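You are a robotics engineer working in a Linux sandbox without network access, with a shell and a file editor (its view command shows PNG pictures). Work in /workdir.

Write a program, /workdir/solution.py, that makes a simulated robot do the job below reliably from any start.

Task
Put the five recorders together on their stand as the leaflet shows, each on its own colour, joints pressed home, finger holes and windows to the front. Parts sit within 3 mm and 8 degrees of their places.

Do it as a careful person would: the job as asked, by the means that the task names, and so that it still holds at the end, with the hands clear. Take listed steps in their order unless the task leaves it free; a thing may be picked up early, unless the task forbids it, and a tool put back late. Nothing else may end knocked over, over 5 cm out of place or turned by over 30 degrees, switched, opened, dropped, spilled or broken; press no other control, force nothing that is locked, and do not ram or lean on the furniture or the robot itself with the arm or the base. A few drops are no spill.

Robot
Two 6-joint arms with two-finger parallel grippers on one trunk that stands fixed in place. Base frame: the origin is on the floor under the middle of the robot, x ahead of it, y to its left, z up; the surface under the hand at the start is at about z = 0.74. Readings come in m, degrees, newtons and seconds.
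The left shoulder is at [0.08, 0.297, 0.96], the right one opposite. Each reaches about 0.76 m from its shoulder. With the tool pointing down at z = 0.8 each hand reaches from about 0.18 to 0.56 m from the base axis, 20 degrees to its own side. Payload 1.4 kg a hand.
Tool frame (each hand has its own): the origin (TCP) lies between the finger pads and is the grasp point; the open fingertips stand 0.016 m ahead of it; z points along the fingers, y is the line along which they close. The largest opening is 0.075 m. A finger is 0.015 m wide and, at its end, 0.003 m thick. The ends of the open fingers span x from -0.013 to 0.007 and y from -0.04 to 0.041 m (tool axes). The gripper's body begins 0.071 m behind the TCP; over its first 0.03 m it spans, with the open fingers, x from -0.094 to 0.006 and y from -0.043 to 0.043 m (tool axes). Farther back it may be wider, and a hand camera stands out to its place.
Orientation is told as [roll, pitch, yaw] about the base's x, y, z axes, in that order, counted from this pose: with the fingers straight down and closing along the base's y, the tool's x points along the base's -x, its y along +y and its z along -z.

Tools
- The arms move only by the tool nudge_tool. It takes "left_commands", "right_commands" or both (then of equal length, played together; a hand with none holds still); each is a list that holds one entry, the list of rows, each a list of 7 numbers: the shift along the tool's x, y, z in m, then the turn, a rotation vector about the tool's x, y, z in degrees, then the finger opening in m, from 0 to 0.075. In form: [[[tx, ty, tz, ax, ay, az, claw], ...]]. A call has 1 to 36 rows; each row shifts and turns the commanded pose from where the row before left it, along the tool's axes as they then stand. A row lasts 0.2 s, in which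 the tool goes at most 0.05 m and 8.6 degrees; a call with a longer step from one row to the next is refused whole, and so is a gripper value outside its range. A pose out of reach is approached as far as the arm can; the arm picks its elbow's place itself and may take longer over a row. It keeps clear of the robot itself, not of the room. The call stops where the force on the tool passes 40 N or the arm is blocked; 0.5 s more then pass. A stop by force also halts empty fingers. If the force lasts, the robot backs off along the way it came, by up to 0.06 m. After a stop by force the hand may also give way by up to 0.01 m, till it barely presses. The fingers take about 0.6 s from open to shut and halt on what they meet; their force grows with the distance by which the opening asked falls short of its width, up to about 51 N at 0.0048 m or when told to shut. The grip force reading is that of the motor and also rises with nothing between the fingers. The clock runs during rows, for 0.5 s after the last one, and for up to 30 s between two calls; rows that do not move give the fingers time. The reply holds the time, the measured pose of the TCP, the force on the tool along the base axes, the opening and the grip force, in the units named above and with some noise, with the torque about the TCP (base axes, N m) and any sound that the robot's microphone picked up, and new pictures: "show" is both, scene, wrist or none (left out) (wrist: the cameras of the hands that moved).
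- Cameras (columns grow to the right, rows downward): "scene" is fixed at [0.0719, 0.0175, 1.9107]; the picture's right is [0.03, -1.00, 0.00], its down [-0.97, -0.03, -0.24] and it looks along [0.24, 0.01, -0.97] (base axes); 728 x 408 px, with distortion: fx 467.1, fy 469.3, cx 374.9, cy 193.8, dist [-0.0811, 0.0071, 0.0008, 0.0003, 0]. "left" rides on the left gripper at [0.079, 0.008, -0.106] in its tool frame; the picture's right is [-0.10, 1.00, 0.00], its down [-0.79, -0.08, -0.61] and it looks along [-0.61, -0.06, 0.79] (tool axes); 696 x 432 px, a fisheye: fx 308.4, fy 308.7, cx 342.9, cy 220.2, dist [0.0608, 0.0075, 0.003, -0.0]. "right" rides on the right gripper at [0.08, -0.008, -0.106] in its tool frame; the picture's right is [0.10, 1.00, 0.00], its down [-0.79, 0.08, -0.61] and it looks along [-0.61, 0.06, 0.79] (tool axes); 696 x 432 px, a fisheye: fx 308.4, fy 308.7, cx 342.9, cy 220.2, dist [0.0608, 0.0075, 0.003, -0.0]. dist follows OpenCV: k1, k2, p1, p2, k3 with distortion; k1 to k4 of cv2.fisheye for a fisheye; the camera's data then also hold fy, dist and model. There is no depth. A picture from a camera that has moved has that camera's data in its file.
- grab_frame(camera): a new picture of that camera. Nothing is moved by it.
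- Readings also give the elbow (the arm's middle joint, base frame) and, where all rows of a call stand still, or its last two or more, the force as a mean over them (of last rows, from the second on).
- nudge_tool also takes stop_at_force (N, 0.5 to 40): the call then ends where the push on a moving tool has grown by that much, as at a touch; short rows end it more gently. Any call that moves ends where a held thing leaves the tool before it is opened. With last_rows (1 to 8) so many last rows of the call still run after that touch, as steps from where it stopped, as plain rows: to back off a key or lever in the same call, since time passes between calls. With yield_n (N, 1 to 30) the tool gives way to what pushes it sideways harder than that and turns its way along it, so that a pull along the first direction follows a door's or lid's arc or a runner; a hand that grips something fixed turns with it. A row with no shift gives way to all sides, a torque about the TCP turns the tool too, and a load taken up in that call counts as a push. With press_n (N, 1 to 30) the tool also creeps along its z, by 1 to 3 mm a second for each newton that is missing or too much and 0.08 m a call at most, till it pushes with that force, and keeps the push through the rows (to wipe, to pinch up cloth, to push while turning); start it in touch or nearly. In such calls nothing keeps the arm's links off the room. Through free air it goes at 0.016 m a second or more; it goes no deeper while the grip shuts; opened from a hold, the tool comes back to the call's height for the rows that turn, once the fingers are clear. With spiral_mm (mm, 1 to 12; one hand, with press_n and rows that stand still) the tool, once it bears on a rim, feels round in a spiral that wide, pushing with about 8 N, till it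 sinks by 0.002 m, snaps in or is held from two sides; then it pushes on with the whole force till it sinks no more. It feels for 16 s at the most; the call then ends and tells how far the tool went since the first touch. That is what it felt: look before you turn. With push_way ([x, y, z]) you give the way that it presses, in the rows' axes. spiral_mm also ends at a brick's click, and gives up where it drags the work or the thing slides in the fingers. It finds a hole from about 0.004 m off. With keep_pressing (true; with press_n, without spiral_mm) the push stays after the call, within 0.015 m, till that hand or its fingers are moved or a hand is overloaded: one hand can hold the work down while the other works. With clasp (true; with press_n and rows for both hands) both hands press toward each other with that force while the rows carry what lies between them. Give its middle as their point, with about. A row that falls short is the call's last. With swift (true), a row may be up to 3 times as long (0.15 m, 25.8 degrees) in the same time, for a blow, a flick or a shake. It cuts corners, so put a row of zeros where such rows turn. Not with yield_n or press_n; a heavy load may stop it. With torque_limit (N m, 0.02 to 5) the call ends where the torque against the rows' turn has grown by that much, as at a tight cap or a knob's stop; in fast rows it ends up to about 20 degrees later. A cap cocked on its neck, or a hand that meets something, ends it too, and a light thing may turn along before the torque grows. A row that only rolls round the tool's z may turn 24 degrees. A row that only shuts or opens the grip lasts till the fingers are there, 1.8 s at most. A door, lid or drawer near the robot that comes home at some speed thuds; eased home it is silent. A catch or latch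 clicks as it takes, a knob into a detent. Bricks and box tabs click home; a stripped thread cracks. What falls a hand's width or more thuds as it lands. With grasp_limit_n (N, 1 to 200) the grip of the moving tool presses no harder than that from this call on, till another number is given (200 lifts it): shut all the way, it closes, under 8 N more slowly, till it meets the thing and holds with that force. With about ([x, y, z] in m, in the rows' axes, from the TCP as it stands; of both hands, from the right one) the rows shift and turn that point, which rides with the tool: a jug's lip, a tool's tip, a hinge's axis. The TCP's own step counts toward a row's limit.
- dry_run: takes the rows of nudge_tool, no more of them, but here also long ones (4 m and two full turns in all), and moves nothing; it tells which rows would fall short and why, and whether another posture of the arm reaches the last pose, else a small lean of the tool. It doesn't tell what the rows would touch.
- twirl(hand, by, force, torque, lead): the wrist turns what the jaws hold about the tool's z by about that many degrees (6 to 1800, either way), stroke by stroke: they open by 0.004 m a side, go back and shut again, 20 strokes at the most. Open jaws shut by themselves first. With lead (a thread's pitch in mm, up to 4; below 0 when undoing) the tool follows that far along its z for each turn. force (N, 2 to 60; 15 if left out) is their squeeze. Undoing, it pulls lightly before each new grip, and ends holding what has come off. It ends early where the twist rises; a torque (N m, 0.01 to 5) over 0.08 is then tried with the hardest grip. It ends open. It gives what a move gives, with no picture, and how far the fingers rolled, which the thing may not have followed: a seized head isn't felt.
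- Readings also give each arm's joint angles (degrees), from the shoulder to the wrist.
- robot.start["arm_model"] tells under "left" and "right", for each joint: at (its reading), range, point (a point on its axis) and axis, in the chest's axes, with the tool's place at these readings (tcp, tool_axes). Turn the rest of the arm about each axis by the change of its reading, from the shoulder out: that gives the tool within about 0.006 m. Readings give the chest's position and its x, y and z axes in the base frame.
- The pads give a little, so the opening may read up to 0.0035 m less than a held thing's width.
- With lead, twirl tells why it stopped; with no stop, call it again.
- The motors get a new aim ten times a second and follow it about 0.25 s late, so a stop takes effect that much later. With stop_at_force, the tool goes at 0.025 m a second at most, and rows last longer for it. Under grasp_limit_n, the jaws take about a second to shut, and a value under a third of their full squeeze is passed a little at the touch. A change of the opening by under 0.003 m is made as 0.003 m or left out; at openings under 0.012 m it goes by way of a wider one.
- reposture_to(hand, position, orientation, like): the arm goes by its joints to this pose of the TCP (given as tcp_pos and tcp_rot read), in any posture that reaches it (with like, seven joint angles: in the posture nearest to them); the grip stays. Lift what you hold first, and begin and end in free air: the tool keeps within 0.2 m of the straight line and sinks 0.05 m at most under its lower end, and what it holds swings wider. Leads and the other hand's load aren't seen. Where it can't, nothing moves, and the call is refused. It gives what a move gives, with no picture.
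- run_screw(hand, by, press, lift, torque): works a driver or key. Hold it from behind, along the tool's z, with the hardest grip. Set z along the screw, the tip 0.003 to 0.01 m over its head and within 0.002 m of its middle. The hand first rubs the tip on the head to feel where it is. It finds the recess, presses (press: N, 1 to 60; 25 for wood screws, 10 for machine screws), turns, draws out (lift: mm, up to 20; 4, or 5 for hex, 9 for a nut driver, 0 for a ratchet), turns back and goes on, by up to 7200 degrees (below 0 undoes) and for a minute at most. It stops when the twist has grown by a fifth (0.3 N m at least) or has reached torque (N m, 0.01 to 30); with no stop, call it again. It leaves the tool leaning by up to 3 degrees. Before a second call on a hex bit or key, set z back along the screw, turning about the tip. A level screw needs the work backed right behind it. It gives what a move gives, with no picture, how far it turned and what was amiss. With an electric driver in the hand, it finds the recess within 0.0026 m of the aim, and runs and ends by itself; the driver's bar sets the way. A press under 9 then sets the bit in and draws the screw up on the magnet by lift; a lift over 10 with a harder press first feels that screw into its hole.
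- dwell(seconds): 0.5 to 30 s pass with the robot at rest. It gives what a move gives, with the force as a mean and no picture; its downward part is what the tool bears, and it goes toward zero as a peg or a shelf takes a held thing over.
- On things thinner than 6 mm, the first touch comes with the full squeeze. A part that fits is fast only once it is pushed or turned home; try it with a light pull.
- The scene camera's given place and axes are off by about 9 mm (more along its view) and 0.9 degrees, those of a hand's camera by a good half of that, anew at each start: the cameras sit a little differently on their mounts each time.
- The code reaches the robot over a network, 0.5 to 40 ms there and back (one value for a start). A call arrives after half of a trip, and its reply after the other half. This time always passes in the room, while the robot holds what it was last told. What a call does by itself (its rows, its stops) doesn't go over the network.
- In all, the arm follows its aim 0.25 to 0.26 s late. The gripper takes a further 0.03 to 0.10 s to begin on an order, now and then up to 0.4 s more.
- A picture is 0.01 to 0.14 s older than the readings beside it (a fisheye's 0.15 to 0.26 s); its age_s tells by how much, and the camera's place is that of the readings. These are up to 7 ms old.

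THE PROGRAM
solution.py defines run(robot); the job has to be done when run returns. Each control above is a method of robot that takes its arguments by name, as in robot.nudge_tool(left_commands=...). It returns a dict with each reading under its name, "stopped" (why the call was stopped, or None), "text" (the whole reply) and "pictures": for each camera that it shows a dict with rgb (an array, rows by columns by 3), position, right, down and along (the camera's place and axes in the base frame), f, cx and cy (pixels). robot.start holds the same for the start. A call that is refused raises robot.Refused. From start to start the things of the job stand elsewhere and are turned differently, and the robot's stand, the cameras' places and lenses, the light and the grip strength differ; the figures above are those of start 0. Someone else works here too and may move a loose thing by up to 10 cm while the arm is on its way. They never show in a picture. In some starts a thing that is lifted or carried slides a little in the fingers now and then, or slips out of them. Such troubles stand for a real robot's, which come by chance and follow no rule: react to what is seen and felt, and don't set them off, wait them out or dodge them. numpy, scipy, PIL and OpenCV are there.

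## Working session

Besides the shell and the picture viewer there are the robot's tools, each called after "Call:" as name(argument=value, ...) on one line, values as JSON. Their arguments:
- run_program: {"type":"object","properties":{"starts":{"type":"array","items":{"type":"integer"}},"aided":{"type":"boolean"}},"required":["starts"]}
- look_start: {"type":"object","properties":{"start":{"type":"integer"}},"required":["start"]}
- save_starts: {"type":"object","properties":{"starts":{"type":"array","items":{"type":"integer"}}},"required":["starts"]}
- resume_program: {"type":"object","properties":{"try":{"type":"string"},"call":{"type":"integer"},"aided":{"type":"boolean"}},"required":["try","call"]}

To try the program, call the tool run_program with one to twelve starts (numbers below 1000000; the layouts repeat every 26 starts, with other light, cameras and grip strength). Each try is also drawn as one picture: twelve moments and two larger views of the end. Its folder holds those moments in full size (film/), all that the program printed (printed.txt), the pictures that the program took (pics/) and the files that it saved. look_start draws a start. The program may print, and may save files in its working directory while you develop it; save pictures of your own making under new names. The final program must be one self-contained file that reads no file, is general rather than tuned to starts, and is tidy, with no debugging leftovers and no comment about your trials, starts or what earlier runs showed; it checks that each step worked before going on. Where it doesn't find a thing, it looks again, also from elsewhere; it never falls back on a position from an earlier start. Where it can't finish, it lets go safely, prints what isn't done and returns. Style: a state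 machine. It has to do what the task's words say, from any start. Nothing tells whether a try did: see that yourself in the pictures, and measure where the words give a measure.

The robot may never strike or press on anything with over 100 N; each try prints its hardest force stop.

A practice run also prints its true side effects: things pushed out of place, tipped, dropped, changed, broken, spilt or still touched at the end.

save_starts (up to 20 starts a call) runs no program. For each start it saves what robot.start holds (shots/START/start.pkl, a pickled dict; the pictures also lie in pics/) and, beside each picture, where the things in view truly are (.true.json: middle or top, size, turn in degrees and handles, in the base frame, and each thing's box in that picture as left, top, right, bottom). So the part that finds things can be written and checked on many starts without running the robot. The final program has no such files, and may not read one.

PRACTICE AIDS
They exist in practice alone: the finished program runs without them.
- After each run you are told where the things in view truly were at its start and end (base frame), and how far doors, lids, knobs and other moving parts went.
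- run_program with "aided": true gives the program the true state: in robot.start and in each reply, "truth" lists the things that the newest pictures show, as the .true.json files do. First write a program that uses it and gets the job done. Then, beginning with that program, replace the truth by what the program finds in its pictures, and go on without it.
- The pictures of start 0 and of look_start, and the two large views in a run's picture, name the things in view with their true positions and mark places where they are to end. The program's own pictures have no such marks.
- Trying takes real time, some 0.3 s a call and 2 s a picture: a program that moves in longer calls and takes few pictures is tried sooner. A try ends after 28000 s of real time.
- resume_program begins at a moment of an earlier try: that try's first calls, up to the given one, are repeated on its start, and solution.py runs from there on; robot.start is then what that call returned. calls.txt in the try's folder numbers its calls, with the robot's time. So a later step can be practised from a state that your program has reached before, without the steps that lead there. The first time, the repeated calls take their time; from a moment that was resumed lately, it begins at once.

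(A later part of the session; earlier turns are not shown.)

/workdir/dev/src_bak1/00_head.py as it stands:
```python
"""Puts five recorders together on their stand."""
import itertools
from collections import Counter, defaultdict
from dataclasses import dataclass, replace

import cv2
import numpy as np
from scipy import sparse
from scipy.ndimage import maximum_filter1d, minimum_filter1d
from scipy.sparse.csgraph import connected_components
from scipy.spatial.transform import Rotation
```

View /workdir/dev/a.png

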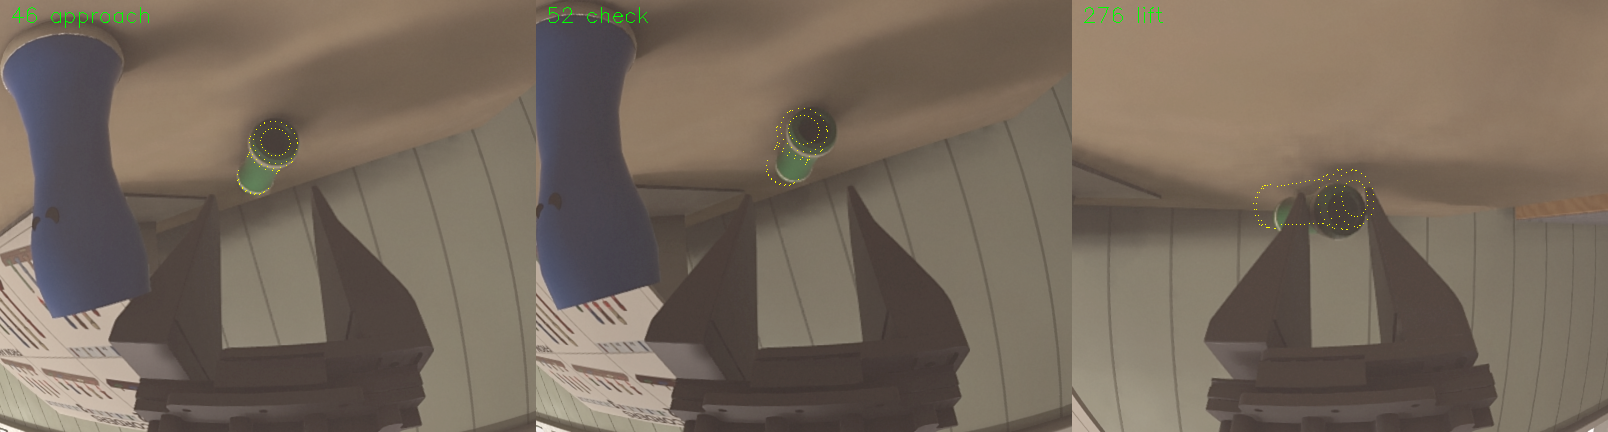

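```bash
cd /workdir; wc -l src/*.py; cat src/00_head.py src/10_geometry.py src/15_parts.py src/20_arm.py
```

```text
    13 src/00_head.py
   162 src/10_geometry.py
   139 src/15_parts.py
   169 src/20_arm.py
   121 src/25_rig.py
    71 src/30_view.py
   116 src/35_calibration.py
   177 src/40_fitting.py
    81 src/45_search.py
   286 src/50_scene.py
   125 src/55_room.py
   193 src/60_plan.py
    68 src/70_pilot.py
   373 src/80_job.py
  2094 total
"""Puts five recorders together on their stand."""
import itertools
from collections import Counter, defaultdict
from contextlib import suppress
from dataclasses import dataclass, replace

import cv2
import numpy as np
from scipy import sparse
from scipy.ndimage import gaussian_filter1d, maximum_filter1d, minimum_filter1d
from scipy.sparse.csgraph import connected_components
from scipy.spatial.distance import cdist
from scipy.spatial.transform import Rotation


# ------------------------------------------------------------------ geometry

X, Y, Z = np.eye(3)
DEG = np.pi / 180
TABLE = 0.74
DICE = np.random.default_rng(0)


def unit(v):
    return v / (np.linalg.norm(v, axis=-1, keepdims=True) + 1e-12)


def wrap(angle):
    return (angle + np.pi) % (2 * np.pi) - np.pi


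def shortfall(value, least, plenty):
    """A cost that grows from 0 at plenty to 1 at the least, and is infinite below that."""
    return np.where(value >= least, np.minimum((value - plenty) / (plenty - least), 0) ** 2, np.inf)


def turn(axis, angle):
    """Rotation matrices about the x, y or z axis (0, 1, 2)."""
    cos, sin = np.cos(angle), np.sin(angle)
    i, j = (axis + 1) % 3, (axis + 2) % 3
    out = np.zeros(np.shape(angle) + (3, 3))
    out[..., axis, axis] = 1
    out[..., i, i] = out[..., j, j] = cos
    out[..., i, j], out[..., j, i] = -sin, sin
    return out


def frame(position=(0, 0, 0), rotation=np.eye(3)):
    """Poses as 4 x 4 matrices."""
    out = np.zeros(np.broadcast_shapes(np.shape(position)[:-1], np.shape(rotation)[:-2]) + (4, 4))
    out[..., :3, :3], out[..., :3, 3], out[..., 3, 3] = rotation, position, 1
    return out


def twist(six):
    """The pose made of a shift and a rotation vector."""
    six = np.asarray(six, float)
    return frame(six[..., :3], Rotation.from_rotvec(six[..., 3:]).as_matrix())


def untwist(pose):
    return np.concatenate([pose[..., :3, 3], Rotation.from_matrix(pose[..., :3, :3]).as_rotvec()], -1)


def inverse(pose):
    back = np.swapaxes(pose[..., :3, :3], -1, -2)
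    return frame(-(back @ pose[..., :3, 3:])[..., 0], back)


def carry(pose, points):
    """Points given in a pose's axes, told in the axes that the pose is told in."""
    points = np.asarray(points, float)
    if points.ndim == 1:
        return pose[..., :3, :3] @ points + pose[..., :3, 3]
    return points @ np.swapaxes(pose[..., :3, :3], -1, -2) + pose[..., None, :3, 3]


def about(point, angle):
    """The motion that turns about the upright line through a point."""
    return frame(point, turn(2, angle)) @ frame(-point)


def yaw(pose):
    return np.arctan2(pose[1, 0], pose[0, 0])


def distance(a, b):
    """How far one pose is shifted and turned from another."""
    return np.linalg.norm(untwist(inverse(a) @ b).reshape(2, 3), axis=1)


def hand_axes(heading, lean, roll=0.0):
    """Tool axes for fingers that lean from straight down towards a heading."""
    return turn(2, heading) @ turn(1, np.pi - lean) @ turn(2, roll)


class Solid:
    """A box, widened by a radius round its z axis: so also a cylinder."""

    def __init__(self, pose, half, radius=0.0):
        self.pose, self.half, self.radius = pose, np.asarray(half), radius
        self.extent = np.abs(pose[:3, :3]) @ (self.half + [radius, radius, 0])

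    def near(self, points, margin):
        (x, y, z), reach = self.pose[:3, 3], self.extent + margin
        return ((np.abs(points[..., 0] - x) < reach[0]) & (np.abs(points[..., 1] - y) < reach[1])
                & (np.abs(points[..., 2] - z) < reach[2]))

    def distance(self, points):
        x, y, z = np.moveaxis(np.abs((points - self.pose[:3, 3]) @ self.pose[:3, :3]) - self.half, -1, 0)
        flat = np.where((x > 0) & (y > 0), np.hypot(x, y), np.maximum(x, y)) - self.radius
        return np.where((flat > 0) & (z > 0), np.hypot(flat, z), np.maximum(flat, z))


# ---------------------------------------------------------------- kinematics

LINKS = np.array([[0, 0, 0], [0.02, 0, 0], [0, 0, 0.264], [-0.06, 0, 0.245],
                  [0, 0, 0.0737], [0, 0, 0], [0.0439, 0, 0.1665]])
JOINT_AXES = (2, 1, 1, 1, 0, 2)
JOINT_LOW = np.array([-148, -88, 16, -88, -88, -118]) * DEG
JOINT_HIGH = np.array([148, 118, 175, 88, 88, 118]) * DEG
STIFFNESS = np.array([80.0, 80, 80, 10, 10, 10])            # N m / rad


def chain(angles):
    """Joint origins, joint axes and the tool's pose, in the axes of the arm's base."""
    rotation, point = np.eye(3), np.zeros(np.shape(angles)[:-1] + (3,))
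    origins, axes = [], []
    for joint, axis in enumerate(JOINT_AXES):
        point = point + rotation @ LINKS[joint]
        rotation = rotation @ turn(axis, angles[..., joint])
        origins.append(point)
        axes.append(rotation[..., axis])
    return np.stack(origins, -2), np.stack(axes, -2), frame(point + rotation @ LINKS[6], rotation)


def joint_angles(tool):
    """The angles that give a tool pose in the axes of the arm's base; nan where out of reach."""
    wrist = carry(tool, -LINKS[6])
    swing = np.arctan2(wrist[..., 1], wrist[..., 0])
    local = turn(2, -swing) @ tool[..., :3, :3]
    pitch = np.arctan2(local[..., 0, 2], local[..., 2, 2]) % (2 * np.pi)
    out = np.hypot(wrist[..., 0], wrist[..., 1]) - LINKS[1, 0] - LINKS[4, 2] * np.sin(pitch)
    up = wrist[..., 2] - LINKS[4, 2] * np.cos(pitch)
    upper, fore = LINKS[2, 2], np.linalg.norm(LINKS[3])
    with np.errstate(invalid="ignore"):
        bend = np.arccos((out ** 2 + up ** 2 - upper ** 2 - fore ** 2) / (2 * upper * fore))
    shoulder = np.arctan2(out, up) - np.arctan2(fore * np.sin(bend), upper + fore * np.cos(bend))
    elbow = bend + np.arctan2(-LINKS[3, 0], LINKS[3, 2])
    return np.stack([swing, shoulder, elbow, pitch - shoulder - elbow,
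                     np.arcsin(np.clip(-local[..., 1, 2], -1, 1)),
                     np.arctan2(local[..., 1, 0], local[..., 1, 1])], -1)


def joint_margin(angles):
    """How far the nearest joint is from its limit; negative where out of reach."""
    return np.nan_to_num(np.minimum(angles - JOINT_LOW, JOINT_HIGH - angles), nan=-1.0).min(-1)


def outreach(angles):
    """How far the wrist is ahead of the first joint's axis."""
    return (chain(angles)[0][..., 4, :] * turn(2, angles[..., 0])[..., 0]).sum(-1)


def weight_torque(angles):
    """The torque of the arm's own weight about each joint."""
    origins, axes, tool = chain(angles)
    at, ahead = np.moveaxis(origins, -2, 0), tool[..., :3, 2]
    masses = [(1.47, (at[1] + at[2]) / 2), (0.98, (at[2] + at[3]) / 2), (0.47, 0.3 * at[3] + 0.7 * at[4]),
              (0.40, at[4] + 0.02 * ahead), (0.70, at[4] + 0.075 * ahead)]
    torque = np.zeros(np.shape(angles))
    for link, (mass, middle) in enumerate(masses, 2):
        moment = np.cross(middle[..., None, :] - origins, -9.81 * mass * Z)
        torque[..., :link] += (moment * axes).sum(-1)[..., :link]
    return torque


# --------------------------------------------------------------------- parts

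COLOURS = ("red", "cream", "brown", "blue", "green")
KINDS = ("seat", "foot", "body", "head")
SMALL = ("red", "green")
SMALL_SCALE = (0.766, 0.875)                                      # in length and in girth
OWN, IVORY, WOOD, DARK = range(4)

# Height and radius in mm, and the paint of the stretch that follows.
PROFILES = {
    "seat": [(0, 24.2, OWN), (0, 3.8, WOOD), (40.5, 3.8, WOOD), (42.3, 3.2, WOOD), (43, 1, WOOD)],
    "foot": [(0, 6, OWN), (0, 15.9, IVORY), (3.5, 15.8, OWN), (10, 13.2, OWN), (20, 10.6, OWN), (30, 9.7, OWN),
             (35, 9.8, OWN), (42, 11, OWN), (50, 12.8, OWN), (56, 13.25, OWN), (62, 12.55, OWN), (66, 11.8, OWN),
             (66, 7.7, DARK)],
    "body": [(0, 5, WOOD), (0, 7.5, WOOD), (13.5, 7.5, OWN), (13.5, 9.7, OWN), (141.5, 11.5, OWN),
             (141.5, 8.75, WOOD), (159, 8.75, WOOD), (159, 6, DARK)],
    "head": [(0, 9, OWN), (0, 13.7, OWN), (5.3, 15.3, IVORY), (11.3, 15.3, OWN), (26, 12.2, OWN), (81, 12.75, OWN),
             (86, 15.15, IVORY), (89.8, 15.2, OWN), (98, 14.5, OWN), (105, 13.4, OWN), (112, 12, OWN),
             (122, 9.7, OWN), (122, 4.5, OWN)]}
BEAK = [(90, -16), (98, -14.5), (105, -6.5), (112, 0.3), (122, 4.5)]      # height, and where the cut-away back lies

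# Holes and windows: height in mm, angle from the front in degrees, half height and half width in mm.
MARKS = {
    "seat": [],
    "foot": [(45.3, -15, 1.5, 1.5), (45.3, 15, 1.5, 1.5)],
    "body": [(28.4, 0, 2, 2), (48.2, 0, 2.8, 2.8), (66.3, 0, 2.1, 2.1), (85.3, 0, 2.6, 2.6), (103.3, 0, 2.6, 2.6),
             (121.5, 0, 2.3, 2.3), (130, 180, 2.3, 2.3)],
    "head": [(77, 0, 2.3, 4.7)]}
RECESS = (0.0003, 0.009)                                          # how deep a window lies, and how long its shadow is
NESTS = {"seat": 0, "foot": 52.5, "body": 141.5, "head": 0}       # height at which the next part's lower end sits
AROUND = np.arange(48) * np.pi / 24


class Shape:
    """A turned shape: the origin is at its lower end, z points up it and x to its front."""

    def __init__(self, kind, small):
        long, wide = np.multiply(SMALL_SCALE if small else (1, 1), 0.001)
        self.heights, self.radii, paints = np.transpose(PROFILES[kind]) * [[long], [wide], [1]]
        if kind == "seat":
            self.radii *= 0.001 / wide
        self.length, self.radius, self.nest = self.heights[-1], self.radii[1:].max(), NESTS[kind] * long
        self.marks = np.reshape(MARKS[kind], (-1, 4)) * [long, DEG, wide, wide]
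        self.beak = np.transpose(BEAK if kind == "head" else [(0, -99)]) * [[long], [wide]]
        self.paints = np.r_[DARK, paints[:-1], DARK].astype(int)
        x = np.maximum(np.outer(self.radii, np.cos(AROUND)), np.interp(self.heights, *self.beak)[:, None])
        half = np.sqrt(np.abs(self.radii[:, None] ** 2 - x ** 2))
        self.rings = np.stack([x, np.clip(np.outer(self.radii, np.sin(AROUND)), -half, half),
                               self.heights[:, None] + 0 * x], -1)
        self.rounds = np.roll(self.rings, -1, 1) - np.roll(self.rings, 1, 1)
        self.slopes = np.diff(self.rings, axis=0)
        self.normals = unit(np.cross(self.rounds[1:] + self.rounds[:-1], self.slopes))
        bends = np.cross(unit(self.slopes[1:, 0]), unit(self.slopes[:-1, 0]))[:, 1]
        self.corners = np.r_[1, bends, 1] > 0.6

    def radius_at(self, height):
        return np.interp(height, self.heights[1:-1], self.radii[1:-1], left=0, right=0)

    def holds(self, points):
        x, y, z = np.moveaxis(points, -1, 0)
        return (np.hypot(x, y) < self.radius_at(z) - 0.0002) & (x > np.interp(z, *self.beak) + 0.0002)

    def outline(self, eye):
        """Points on the edges that an eye sees, their outward normals, and the paint just inside each."""
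        facing = (self.normals * (eye - self.rings[:-1])).sum(-1)
        shown = facing > 0
        band, spoke = np.nonzero((shown != np.roll(shown, -1, 1)) & (self.slopes[..., 2] > 0))
        counts = np.ceil(self.slopes[band, 0, 2] / 0.004).astype(int)
        share = np.concatenate([(np.arange(n) + 0.5) / n for n in counts] + [[]])[:, None]
        band, spoke = np.repeat(band, counts), np.repeat(spoke, counts)
        beside = (spoke + 1) % len(AROUND)
        mix = (facing[band, spoke] / (facing[band, spoke] - facing[band, beside]))[:, None]
        slope = self.slopes[band, spoke] * (1 - mix) + self.slopes[band, beside] * mix
        flanks = self.rings[band, spoke] * (1 - mix) + self.rings[band, beside] * mix + share * slope
        slope = np.where(shown[band, spoke, None], slope, -slope)

        shown = np.vstack([shown[:1], shown, shown[-1:]])
        below, above = self.paints[:-1, None], self.paints[1:, None]
        edge = np.where(self.corners[:, None], shown[:-1] | shown[1:], shown[:-1] & shown[1:] & (below != above))
        ring, spoke = np.nonzero(edge & (np.arange(len(AROUND)) % 2 == 0) & (np.abs(self.rounds).sum(-1) > 0.001))
        lower = (shown[:-1] & (~shown[1:] | (below <= above)))[ring, spoke]
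        rounds = np.where(lower[:, None], -1, 1) * self.rounds[ring, spoke]

        points, along = np.vstack([flanks, self.rings[ring, spoke]]), np.vstack([slope, rounds])
        paints = self.paints[np.r_[band + 1, ring + 1 - lower]]
        sight = unit(eye - points)
        normals = np.cross(unit(along), sight)
        hidden = self.holds(points + np.geomspace(0.002, 0.06, 9)[:, None, None] * sight).any(0)
        keep = ~hidden & (np.linalg.norm(normals, axis=1) > 0.35)
        return points[keep], unit(normals[keep]), paints[keep]


@dataclass(eq=False)
class Part:
    """A piece of a recorder, or its seat on the stand."""
    colour: str
    kind: str
    shape: Shape
    place: np.ndarray = None          # its pose; while it is held, in the tool's axes
    holder: "Arm" = None
    faced: bool = False               # whether it is known where its holes or window are
    sure: bool = False                # whether they have been seen squarely since it was last put down
    joined: bool = False              # whether it has been pressed home on the part below
    doubt: np.ndarray = 0.0           # till it is faced: what has spoken against each side being its front

    def __str__(self):
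        return f"{self.colour} {self.kind}"

    @property
    def pose(self):
        return self.holder.tool @ self.place if self.holder else self.place

    def pose_in(self, view):
        return view.tools[self.holder] @ self.place if self.holder else self.place

    def point(self, share):
        """The point of its axis at this share of its length."""
        return carry(self.pose, share * self.shape.length * Z)

    @property
    def upright(self):
        return self.pose[2, 2] > 0.9

    @property
    def solid(self):
        radius = self.shape.radius_at(0.01) if self.kind == "seat" else self.shape.radius
        return Solid(self.pose @ frame(self.shape.length / 2 * Z), self.shape.length / 2 * Z, radius)

    @property
    def bottom(self):
        return carry(self.pose, self.shape.rings)[..., 2].min()


STAND_SIZE = np.array([0.09, 0.38, 0.0243])
BOARD_SIZE = np.array([0.184, 0.124, 0.016])
BOARD_PEG = 0.028
SEATS = np.outer(np.arange(-2, 3), 0.074 * Y)                     # in the stand's axes


# ---------------------------------------------------------------------- arms

FLEX = np.array([0.04, 0.053, 0.038, 0.21, 0.3, 0.25]) * DEG      # per N m, between motor and link
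BACKLASH = np.array([0.17, 0.08, 0.05, 0.06, 0.11, 0.06]) * DEG
FRICTION = np.array([0.45, 0.65, 1.05, 1.05, 0.9, 0.9]) * DEG     # lead at which a joint slides
FRICTION_BY_LOAD = np.array([0, 0.1, 0, 0.2, 0, 0]) * DEG         # per N m
ROW_SHIFT, ROW_TURN, ROWS = 0.045, 8 * DEG, 36
HOVER = 0.007                                                     # height from which a part is lined up
AJAR = 0.014                                                      # opening that hides least from the camera


def hand_model():
    """The hand as groups of balls (x, y, z, radius), with the side to which each group opens."""
    ribs = [(0.0135, -0.005, 0.0015, 2), (0.006, -0.012, 0.003, 2), (-0.003, -0.020, 0.004, 3),
            (-0.013, -0.029, 0.0055, 4), (-0.025, -0.040, 0.007, 4), (-0.040, -0.058, 0.0095, 5),
            (-0.061, -0.092, 0.013, 6)]
    finger = np.array([(x, radius, z, radius) for z, back, radius, count in ribs
                       for x in np.linspace(back + 0.8 * radius, 0.0065 - 0.6 * radius, count)])
    rails = [(x, y, -0.089, 0.021) for x in (-0.079, -0.044, -0.009) for y in (-0.033, -0.011, 0.011, 0.033)]
    motor = [(-0.044, 0, z, 0.036) for z in (-0.125, -0.15, -0.175, -0.195)]
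    camera = [(x, 0, -0.118, 0.011) for x in (0, 0.02, 0.04, 0.06)] + [(0.083, 0, -0.115, 0.025)]
    return [(finger, 1), (finger * [1, -1, 1, 1], -1), (np.array(rails), 0), (np.array(motor), 0),
            (np.array(camera), 0)]


HAND = np.vstack([balls for balls, _ in hand_model()])
HAND_SIDE = np.concatenate([[side] * len(balls) for balls, side in hand_model()])
LIMB_STEPS = np.linspace(0, 1, 6)[:, None]
ARM_RADII = np.concatenate([HAND[:, 3], [0.042] * 3, [0.052] * 6, [0.045] * 6])
ARM_GROUPS = np.repeat(np.arange(8), [len(balls) for balls, _ in hand_model()] + [3, 6, 6])


class Arm:
    """One arm: where it truly is, as far as calibration tells, and what it was last told."""

    def __init__(self, side, start):
        self.side, self.sign = side, 1 if side == "left" else -1
        self.shoulder = np.array([0.06, 0.3 * self.sign, 0.96])
        self.base = frame(self.shoulder)
        self.offset, self.flex, self.backlash = np.zeros(6), FLEX, BACKLASH
        self.aim = self.plain_angles(start["arm_model"][side]["at"])
        self.command, self.opening = chain(self.aim)[2], start[side + "_grip_width"]
        self.adrift = True                                        # whether the robot's command may differ from ours
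        self.extra_lead = np.zeros((2, 6))                        # learnt, for falling and rising angles
        picture = start["pictures"][side]
        axes = Rotation.from_matrix(np.column_stack([picture[k] for k in ("right", "down", "along")]))
        self.mount = inverse(self.pose(self.aim)) @ frame(picture["position"], axes.as_matrix())
        self.lens = np.array([picture["f"], picture["fy"], picture["cx"], picture["cy"], *picture["dist"][:3]])
        self.gains = np.ones(3, np.float32)
        self.read(start)

    def plain_angles(self, degrees):
        angles = np.array(degrees)[[0, 1, 3, 4, 5, 6]] * DEG - [0, 0, 0, 0, np.pi / 2, 0]
        return angles * [-self.sign, 1, 1, 1, -self.sign, -self.sign]

    def read(self, reply):
        """Takes in a reply; the tool's and the elbow's places sharpen the rounded joint readings."""
        rough = self.plain_angles(reply[self.side + "_joint angles"])
        origins, axes, tool = chain(rough)
        rates = np.vstack([np.cross(axes, tool[:3, 3] - origins).T,
                           np.cross(axes, origins[2] - origins).T * [1, 1, 0, 0, 0, 0], 0.2 * np.eye(6)])
        gaps = np.r_[reply[self.side + "_tcp_pos"] - self.shoulder - tool[:3, 3],
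                     reply[self.side + "_elbow"] - self.shoulder - origins[2], np.zeros(6)]
        self.reading = rough + np.linalg.lstsq(rates, gaps, rcond=None)[0]
        self.width = reply[self.side + "_grip_width"]

    @property
    def torque(self):
        return STIFFNESS * (self.aim - self.reading) - weight_torque(self.reading)

    def link_shift(self, torque):
        """How far the links stand from what the motors read."""
        return self.offset - self.flex * torque - self.backlash * np.tanh(torque / 0.1)

    @property
    def angles(self):
        return self.reading + self.link_shift(self.torque)

    @property
    def tool(self):
        return self.pose(self.angles)

    def pose(self, angles):
        return self.base @ chain(angles)[2]

    def solve(self, tool):
        return joint_angles(inverse(self.base) @ tool)

    def posture(self, x, y, z, heading, lean, roll):
        """The angles for a pose told for the left arm, in m and degrees; mirrored for the right one."""
        return self.solve(frame((x, y * self.sign, z), hand_axes(*DEG * np.array([heading * self.sign, lean, roll * self.sign]))))

    def strain(self, angles):
        """A cost for postures near a joint's limit or a dead point; infinite for those that won't do."""
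        return (shortfall(joint_margin(angles - self.offset), 4 * DEG, 20 * DEG) + shortfall(outreach(angles), 0.06, 0.15)
                + shortfall(angles[..., 2] - max(self.offset[2], 0), 22 * DEG, 60 * DEG))

    def rates(self, angles, point):
        """How fast a point that rides with the tool moves with each joint (3 x 6)."""
        origins, axes, _ = chain(angles)
        return np.swapaxes(np.cross(axes @ self.base[:3, :3].T, point[..., None, :] - carry(self.base, origins)), -1, -2)

    def landing(self, tip, height):
        """Where a point of the tool comes to a height if only the shoulder turns, and how each joint shifts that."""
        point = carry(self.tool, tip)
        rates = self.rates(self.angles, point)
        way = rates[:, 1] / rates[2, 1]
        return point + way * (height - point[2]), rates - np.outer(way, rates[2])

    def levelled(self, angles, tip, height):
        """These angles, with the shoulder turned so that a point of the tool is at a height."""
        point = carry(self.pose(angles), tip)
        return angles + np.eye(6)[1] * (height - point[2]) / self.rates(angles, point)[2, 1]

    def balls(self, angles, opening):
        """Middles of the balls that enclose hand and arm."""
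        origins, axes, tool = chain(angles)
        at = np.moveaxis(origins[..., None, :], -3, 0)
        hand = carry(tool, HAND[:, :3] + np.outer(HAND_SIDE, Y) * opening / 2)
        limbs = [at[3], (at[3] + at[4]) / 2 - 0.01 * axes[..., 4:5, :], at[4] - 0.066 * axes[..., 4:5, :],
                 at[2] + (at[3] - at[2]) * LIMB_STEPS * 0.85, at[1] + (at[2] - at[1]) * LIMB_STEPS]
        return carry(self.base, np.concatenate([hand] + limbs, -2))

    def lead(self, angles, way):
        """How far the aim must run ahead for each joint to slide (way = 1 or -1) or to rest (between)."""
        friction = FRICTION + FRICTION_BY_LOAD * np.abs(weight_torque(angles))
        return self.extra_lead.mean(0) + way * (friction + np.diff(self.extra_lead, axis=0)[0] / 2)

    def aim_at(self, angles, lead):
        return angles - self.link_shift(STIFFNESS * lead - weight_torque(angles)) + lead

    def aims_along(self, path):
        """Aims that draw the joints along a path in spite of their friction."""
        at, aims = self.angles, []
        middle = self.lead(at, 0)
        way = np.clip((self.aim - self.reading - middle) / (self.lead(at, 1) - middle), -0.7, 0.7)
        for angles in path:
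            moves = np.abs(angles - at) > 0.06 * DEG
            way, at = np.where(moves, np.sign(angles - at), way), np.where(moves, angles, at)
            aims.append(self.aim_at(at, self.lead(at, way)))
        return aims

    def aim_to_push(self, angles, force):
        """The aim at which the tool stays where it is and exerts a force."""
        torque = force @ self.rates(angles, self.pose(angles)[..., :3, 3])
        return self.aim_at(angles, self.lead(angles, 0) + torque / STIFFNESS)

    def learn_lead(self, last_stretch):
        """Learns from the lead that is left after a free move."""
        way = np.sign(last_stretch)
        surprise = np.clip(self.aim - self.reading - self.lead(self.angles, way), -0.6 * DEG, 0.6 * DEG)
        self.extra_lead[(way > 0) * 1, np.arange(6)] += 0.25 * surprise * (np.abs(last_stretch) > 2 * DEG)

    def stations(self, aims):
        """These aims, with as many put in between as make each step fit in a row."""
        stations = [self.aim]
        for aim in aims:
            count = int((distance(chain(stations[-1])[2], chain(aim)[2]) / [ROW_SHIFT, ROW_TURN]).max()) + 1
            stations += list(np.linspace(stations[-1], aim, count + 1)[1:])
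        return stations[1:]

    def row_to(self, aim):
        """The row for nudge_tool that moves the command on to an aim, rounded as the robot rounds it."""
        step = untwist(inverse(self.command) @ chain(aim)[2])
        shift, turned = step[:3].round(4), (step[3:] / DEG).round(2)
        self.aim, self.command = aim, self.command @ twist([*shift, *turned * DEG])
        return [*shift.tolist(), *turned.tolist(), float(self.opening)]
```

```bash
cd /workdir; cat src/25_rig.py src/30_view.py src/35_calibration.py
```

```text
class Hitch(Exception):
    """A step did not go as planned."""


class Baulk(Hitch):
    """The robot has held back, to keep clear of itself."""


class Rig:
    """Both arms and the link to the robot."""

    def __init__(self, robot):
        self.robot = robot
        self.arms = [Arm("left", robot.start), Arm("right", robot.start)]
        self.heard = ""

    def other(self, arm):
        return self.arms[arm is self.arms[0]]

    def drive(self, aims, show="none"):
        """Plays a list of aims for each arm given, together; returns the last reply."""
        stations = {arm: arm.stations(way) for arm, way in aims.items()}
        length = max(map(len, stations.values()))
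        for first in range(0, length, ROWS):
            numbers = range(first, min(first + ROWS, length))
            commands = {arm.side + "_commands": [[arm.row_to(way[min(n, len(way) - 1)]) for n in numbers]]
                        for arm, way in stations.items()}
            reply = self.robot.nudge_tool(**commands, show=show if numbers.stop == length else "none")
            self.read(reply)
            baulk = next((f"{key}: {reply[key]}" for key in reply if "out of reach" in key or "would meet" in key), None)
            if reply["stopped"] or baulk:
                for arm in aims:
                    self.anchor(arm)
                raise Hitch(reply["stopped"]) if reply["stopped"] else Baulk(baulk)
        return reply

    def read(self, reply):
        self.heard += str(reply.get("heard", ""))
        for arm in self.arms:
            arm.read(reply)

    def anchor(self, arm):
        """Sets the command to a known pose, after the robot has changed it by itself."""
        arm.aim = np.clip(arm.reading, JOINT_LOW + DEG, JOINT_HIGH - DEG)
        tool, down = chain(arm.aim)[2], hand_axes(0.0, 0.0)
        position = (arm.shoulder + tool[:3, 3]).round(4)
        angles = Rotation.from_matrix(tool[:3, :3] @ down.T).as_euler("xyz", degrees=True).round(1)
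        arm.command = frame(position - arm.shoulder, Rotation.from_euler("xyz", angles, degrees=True).as_matrix() @ down)
        arm.adrift = True
        with suppress(self.robot.Refused):
            self.read(self.robot.reposture_to(hand=arm.side, position=position.tolist(), orientation=angles.tolist()))
            arm.adrift = False

    def glide(self, routes):
        """Moves arms through free air by way of the given joint angles, easing in and out."""
        aims, last_stretch = {}, {}
        for arm, route in routes.items():
            corners = np.array([arm.angles, *route])
            fine = np.vstack([np.linspace(a, b, 20) for a, b in zip(corners, corners[1:])])
            tools = arm.pose(fine)
            steps = np.linalg.norm(untwist(inverse(tools[:-1]) @ tools[1:]).reshape(-1, 2, 3), axis=2)
            clock = np.r_[0, np.cumsum((steps / [ROW_SHIFT, ROW_TURN]).max(1) + 1e-9)]
            count = int(clock[-1] * 1.05) + 3
            pace = np.minimum(np.minimum(np.arange(1, count + 1), np.arange(count, 0, -1)), 3)
            ticks = np.cumsum(pace) / pace.sum() * clock[-1]
            path = list(np.column_stack([np.interp(ticks, clock, joint) for joint in fine.T]))
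            aims[arm], last_stretch[arm] = arm.aims_along(path + path[-1:] * 2), corners[-1] - corners[-2]
        self.drive(aims)
        for arm in routes:
            arm.learn_lead(last_stretch[arm])
            if arm.adrift:
                self.anchor(arm)

    def slide(self, arm, tool, pace=0.012):
        """Moves the tool in a straight line, by so much a row."""
        step = untwist(inverse(arm.tool) @ tool)
        count = int(max(np.linalg.norm(step[:3]) / pace, np.linalg.norm(step[3:]) / (4 * DEG))) + 1
        self.follow(arm, arm.solve(arm.tool @ twist(np.outer(np.arange(1, count + 1) / count, step))))

    def follow(self, arm, path):
        """Moves through joint angles, one set a row, and lets the arm settle."""
        if joint_margin(path - arm.offset).min() < 1.5 * DEG:
            raise Hitch("out of reach")
        self.drive({arm: arm.aims_along([*path, path[-1], path[-1]])})

    def trim(self, arm, tip, goal):
        """Steers with the wrist till the shoulder alone would bring a point of the tool down on a goal.

        A joint that is eased on sticks and then jumps, so each try takes a run-up from above.
        """
        urge = np.zeros(6)
        for _ in range(10):
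            spot, rates = arm.landing(tip, goal[2])
            if np.linalg.norm(goal - spot) < 0.0007:
                return
            change = np.r_[0, 0, 0, np.clip(np.linalg.solve(rates[:2, 3:5], (goal - spot)[:2]), -3 * DEG, 3 * DEG), 0]
            moves = np.linalg.norm(rates * change, axis=0) > 0.00035
            wanted = arm.angles + change * moves
            if not 0.004 < carry(arm.pose(wanted), tip)[2] - goal[2] < 0.012:
                wanted = arm.levelled(wanted, tip, goal[2] + HOVER)
            run_up = np.outer([1.5, 1.5, 0.9, 0.35, 0], np.sign(arm.rates(wanted, spot)[2]) * DEG)
            self.follow(arm, wanted + (urge + run_up) * moves)
            urge += 0.5 * (wanted - arm.angles) * moves

    def push(self, arm, tool, force, rows=3):
        """Builds up or eases a force with the tool at a pose."""
        aim = arm.aim_to_push(arm.solve(tool), force)
        if joint_margin(aim) < 0:
            raise Hitch("can't push from here")
        self.drive({arm: [*np.linspace(arm.aim, aim, rows + 1)[1:], aim]})

    def jaws(self, arm, opening):
        arm.opening = opening
        self.drive({arm: [arm.aim] * 2})

    def look(self, *arms):
        """A view from the camera of each of these arms."""
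        pictures = self.drive({arm: [arm.aim] for arm in arms}, show="wrist")["pictures"]
        return [View(pictures[arm.side]["rgb"], arm, self.arms) for arm in arms]


# --------------------------------------------------------------------- views

def fisheye(points, lens):
    """Pixels of points given in the camera's axes."""
    off = np.hypot(points[..., 0], points[..., 1]) + 1e-12
    angle = np.arctan2(off, points[..., 2])
    square = angle * angle
    scale = angle * (1 + square * (lens[..., 4] + square * (lens[..., 5] + square * lens[..., 6]))) / off
    return points[..., :2] * scale[..., None] * lens[..., :2] + lens[..., 2:4]


def sight_lines(pixels, lens):
    flat = (pixels - lens[..., 2:4]) / lens[..., :2]
    angle = bent = np.linalg.norm(flat, axis=-1)
    for _ in range(10):
        angle = bent / (1 + angle ** 2 * (lens[..., 4] + angle ** 2 * (lens[..., 5] + angle ** 2 * lens[..., 6])))
    return np.concatenate([unit(flat) * np.sin(angle)[..., None], np.cos(angle)[..., None]], -1)


def sample(image, pixels):
    """An image's values between its pixels."""
    flat = pixels.astype(np.float32).reshape(-1, 2)
    padded = np.vstack([flat, np.zeros((1024 - len(flat) % 1024, 2), np.float32)]).reshape(-1, 1024, 2)
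    values = cv2.remap(image, padded, None, cv2.INTER_LINEAR, borderMode=cv2.BORDER_REPLICATE)
    return values.reshape((-1,) + image.shape[2:])[:len(flat)].reshape(pixels.shape[:-1] + image.shape[2:])


class View:
    """A hand camera's picture, with where the camera was and what the robot itself hid from it."""

    def __init__(self, rgb, arm, arms):
        self.rgb, self.arm = rgb, arm
        self.black = np.percentile(cv2.blur(rgb, (5, 5))[::4, ::4], 3, axis=(0, 1))
        self.states = {each: (each.reading, each.torque, each.width) for each in arms}
        self.place()

    def place(self, pose=None):
        angles = {arm: reading + arm.link_shift(torque) for arm, (reading, torque, _) in self.states.items()}
        self.tools = {arm: arm.pose(angles[arm]) for arm in angles}
        self.pose = self.tools[self.arm] @ self.arm.mount if pose is None else pose
        self.eye, self.lens = self.pose[:3, 3], self.arm.lens
        self.free = np.zeros(self.rgb.shape[:2], np.float32)      # how far each pixel sees past the robot
        cv2.circle(self.free, self.lens[2:4].astype(int).tolist(), int(1.1 * self.lens[0]), 9.0, -1)
        rim = turn(2, np.arange(8) * np.pi / 4)[..., 0]
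        covers = []
        for arm, (_, _, width) in self.states.items():
            middles = carry(inverse(self.pose), arm.balls(angles[arm], width))
            across = unit(np.cross(middles, X))
            edges = middles[:, None] + (ARM_RADII + 0.0015)[:, None, None] * (
                rim[:, :1] * across[:, None] + rim[:, 1:2] * np.cross(unit(middles), across)[:, None])
            ahead = (unit(middles)[:, 2] > 0.1) & ((ARM_GROUPS < 4) | (arm is not self.arm))
            for group in np.unique(ARM_GROUPS[ahead]):
                own = ahead & (ARM_GROUPS == group)
                hull = cv2.convexHull(fisheye(edges[own], self.lens).round().astype(np.int32).reshape(-1, 2))
                covers.append((np.linalg.norm(middles[own], axis=1).min() - 0.01, hull))
        for depth, hull in sorted(covers, key=lambda cover: -cover[0]):
            cv2.fillConvexPoly(self.free, hull, float(depth))
        self.free[:3] = self.free[-3:] = self.free[:, :3] = self.free[:, -3:] = 0

    def pixels(self, points):
        return fisheye((points - self.eye) @ self.pose[:3, :3], self.lens)

    def sees(self, points, pixels=None):
        pixels = self.pixels(points) if pixels is None else pixels
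        return sample(self.free, pixels.round()) > np.linalg.norm(points - self.eye, axis=-1)

    def colours(self, pixels):
        """Colours at these pixels, without the camera's cast."""
        return sample(self.rgb, pixels) * self.arm.gains


# --------------------------------------------------------------- calibration

def match_features(views):
    """Spots seen in three views or more, as arrays of view number, spot number and pixel."""
    sift = cv2.SIFT_create(1200, contrastThreshold=0.012)
    pixels, looks = [], []
    for view in views:
        grey = cv2.cvtColor(view.rgb, cv2.COLOR_RGB2GRAY)
        mask = cv2.erode((view.free > 5).astype(np.uint8), np.ones((15, 15)))
        spots, look = sift.detectAndCompute(grey, mask)
        look = look if spots else np.zeros((0, 128))
        pixels.append(np.reshape([spot.pt for spot in spots], (-1, 2)) - 0.25)
        looks.append(np.sqrt(look / look.sum(1, keepdims=True)))
    first = np.cumsum([0] + [len(each) for each in pixels])
    apart = np.array([[np.linalg.norm(a.eye - b.eye) + 0.25 * np.linalg.norm(a.pose[:3, 2] - b.pose[:3, 2])
                       for b in views] for a in views])
    links = [np.zeros((0, 2), int)]
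    for i, j in sorted({(min(i, j), max(i, j)) for i, row in enumerate(apart) for j in np.argsort(row)[1:13]}):
        if min(len(looks[i]), len(looks[j])) < 20:
            continue
        unlike = 1 - looks[i] @ looks[j].T
        best, two = unlike.argmin(1), np.partition(unlike, 1, axis=1)
        here = np.flatnonzero((two[:, 0] < 0.55 * two[:, 1]) & (unlike.argmin(0)[best] == np.arange(len(best))))
        if len(here) < 18:
            continue
        a, b = sight_lines(pixels[i][here], views[i].lens), sight_lines(pixels[j][best[here]], views[j].lens)
        agree = cv2.findEssentialMat(a[:, :2] / a[:, 2:], b[:, :2] / b[:, 2:], np.eye(3), cv2.RANSAC, 0.999, 0.004)[1]
        if agree is not None and agree.sum() >= 16:
            links.append(np.column_stack([first[i] + here, first[j] + best[here]])[agree.ravel() > 0])
    links = np.vstack(links)
    graph = sparse.coo_matrix((np.ones(len(links)), links.T), shape=(first[-1], first[-1]))
    spot = connected_components(graph, directed=False)[1]
    seen_in = np.repeat(np.arange(len(views)), np.diff(first))
    counts = sparse.coo_matrix((np.ones(len(spot)), (spot, seen_in))).toarray()
    keep = ((counts.sum(1) >= 3) & (counts.max(1) == 1))[spot]
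    return seen_in[keep], np.unique(spot[keep], return_inverse=True)[1], np.vstack(pixels)[keep]


def blocks(values, columns, count):
    """A sparse matrix with one block in each row of blocks."""
    return sparse.bsr_matrix((values, columns, np.arange(len(columns) + 1)),
                             shape=(values.shape[1] * len(columns), values.shape[2] * count)).tocsr()


def sums(values, index):
    out = np.zeros((index.max() + 1,) + values.shape[1:])
    np.add.at(out, index, values)
    return out


def bundle_adjust(cameras, spread, seen_in, spot, pixels):
    """The values, of zero mean and a known spread, for which cameras(values) best explain the matched spots."""
    values = np.zeros(len(spread))
    poses, lenses = cameras(values)
    lines = (poses[seen_in, :3, :3] @ sight_lines(pixels, lenses[seen_in])[..., None])
    across = 1.001 * np.eye(3) - lines * lines.transpose(0, 2, 1)
    points = np.linalg.solve(sums(across, spot), sums(across @ (poses[seen_in, :3, 3:] + 0.7 * lines), spot))[..., 0]
    for step in range(22):
        poses, lenses = cameras(values)
        if step % 4 == 0:
            moved = [cameras(values + nudge) for nudge in 1e-6 * np.eye(len(values))]
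            by_value = np.array([np.hstack([untwist(inverse(poses) @ pose), lens - lenses]).ravel()
                                 for pose, lens in moved]).T / 1e-6
        back, lens = inverse(poses)[seen_in], lenses[seen_in]
        local = (back[:, :3, :3] @ points[spot, :, None])[..., 0] + back[:, :3, 3]
        shown = fisheye(local, lens)
        miss = np.linalg.norm(shown - pixels, axis=1)
        weight = 2.5 / np.hypot(1, miss / max(0.6, 30 * 0.6 ** step))[:, None, None]
        by_local = weight * np.stack([fisheye(local + n, lens) - shown for n in 1e-6 * np.eye(3)], -1) / 1e-6
        by_lens = weight * np.stack([fisheye(local, lens + n) - shown for n in np.eye(7)], -1)
        by_point = by_local @ back[:, :3, :3]
        by_camera = blocks(np.concatenate([-by_local, np.cross(by_local, local[:, None]), by_lens], 2),
                           seen_in, len(poses))
        away = points - poses[:, :3, 3].mean(0)
        away /= (away ** 2).sum(1, keepdims=True)
        damping = 1e-6 * np.eye(3) + max(0.003, 30 * 0.4 ** step) * away[:, :, None] * away[:, None]
        slack = blocks(np.linalg.inv(sums(by_point.transpose(0, 2, 1) @ by_point, spot) + damping),
                       np.arange(len(points)), len(points))
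        by_point, gaps = blocks(by_point, spot, len(points)), ((shown - pixels) * weight[:, 0]).ravel()
        tie, pull = by_camera.T @ by_point, by_point.T @ gaps
        normal = by_value.T @ (by_camera.T @ by_camera - tie @ slack @ tie.T).toarray() @ by_value
        change = -np.linalg.solve(normal + np.diag(spread ** -2.0),
                                  by_value.T @ (by_camera.T @ gaps - tie @ (slack @ pull)) + values / spread ** 2)
        points = points - (slack @ (pull + tie.T @ (by_value @ change))).reshape(-1, 3)
        values = values + change
    return values, points[sums(miss, spot) < 0.8 * np.bincount(spot)], np.median(miss)


def calibrate(arms, views):
    """Finds how arms and cameras truly stand from what they saw; returns points in the room."""
    side = np.array([arms.index(view.arm) for view in views])
    readings, torques = (np.array([view.states[view.arm][k] for view in views]) for k in (0, 1))
    given = [(arm.base, arm.offset, arm.mount, arm.flex, arm.backlash, arm.lens) for arm in arms]
    arm_spread = np.r_[[0.004] * 3, [0.01] * 3, [0.04] * 6, [0.006] * 3, [0.01] * 3, 0.3 * FLEX, 0.4 * BACKLASH,
                       [4.0] * 4, 0.01, 0.002, 0.001]

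    def cameras(values):
        poses, slips = np.zeros((len(views), 4, 4)), values[2 * len(arm_spread):].reshape(-1, 6)
        for k, (arm, (base, offset, mount, flex, backlash, lens)) in enumerate(zip(arms, given)):
            own = np.split(values[k * len(arm_spread):][:len(arm_spread)], [6, 12, 18, 24, 30])
            arm.base, arm.offset, arm.mount = base @ twist(own[0]), offset + own[1], mount @ twist(own[2])
            arm.flex, arm.backlash, arm.lens = flex + own[3], backlash + own[4], lens + own[5]
            poses[side == k] = arm.pose((readings + arm.link_shift(torques) + slips)[side == k]) @ arm.mount
        return poses, np.array([arm.lens for arm in arms])[side]

    matches = match_features(views)
    if len(matches[0]) < 300:
        raise Hitch("the pictures have too little in common")
    values, points, miss = bundle_adjust(cameras, np.r_[arm_spread, arm_spread, [0.05 * DEG] * readings.size], *matches)
    for view, pose in zip(views, cameras(values * (miss < 1))[0]):
        view.place(pose)
    if not miss < 1:
        raise Hitch("the pictures don't agree")
    return points
```

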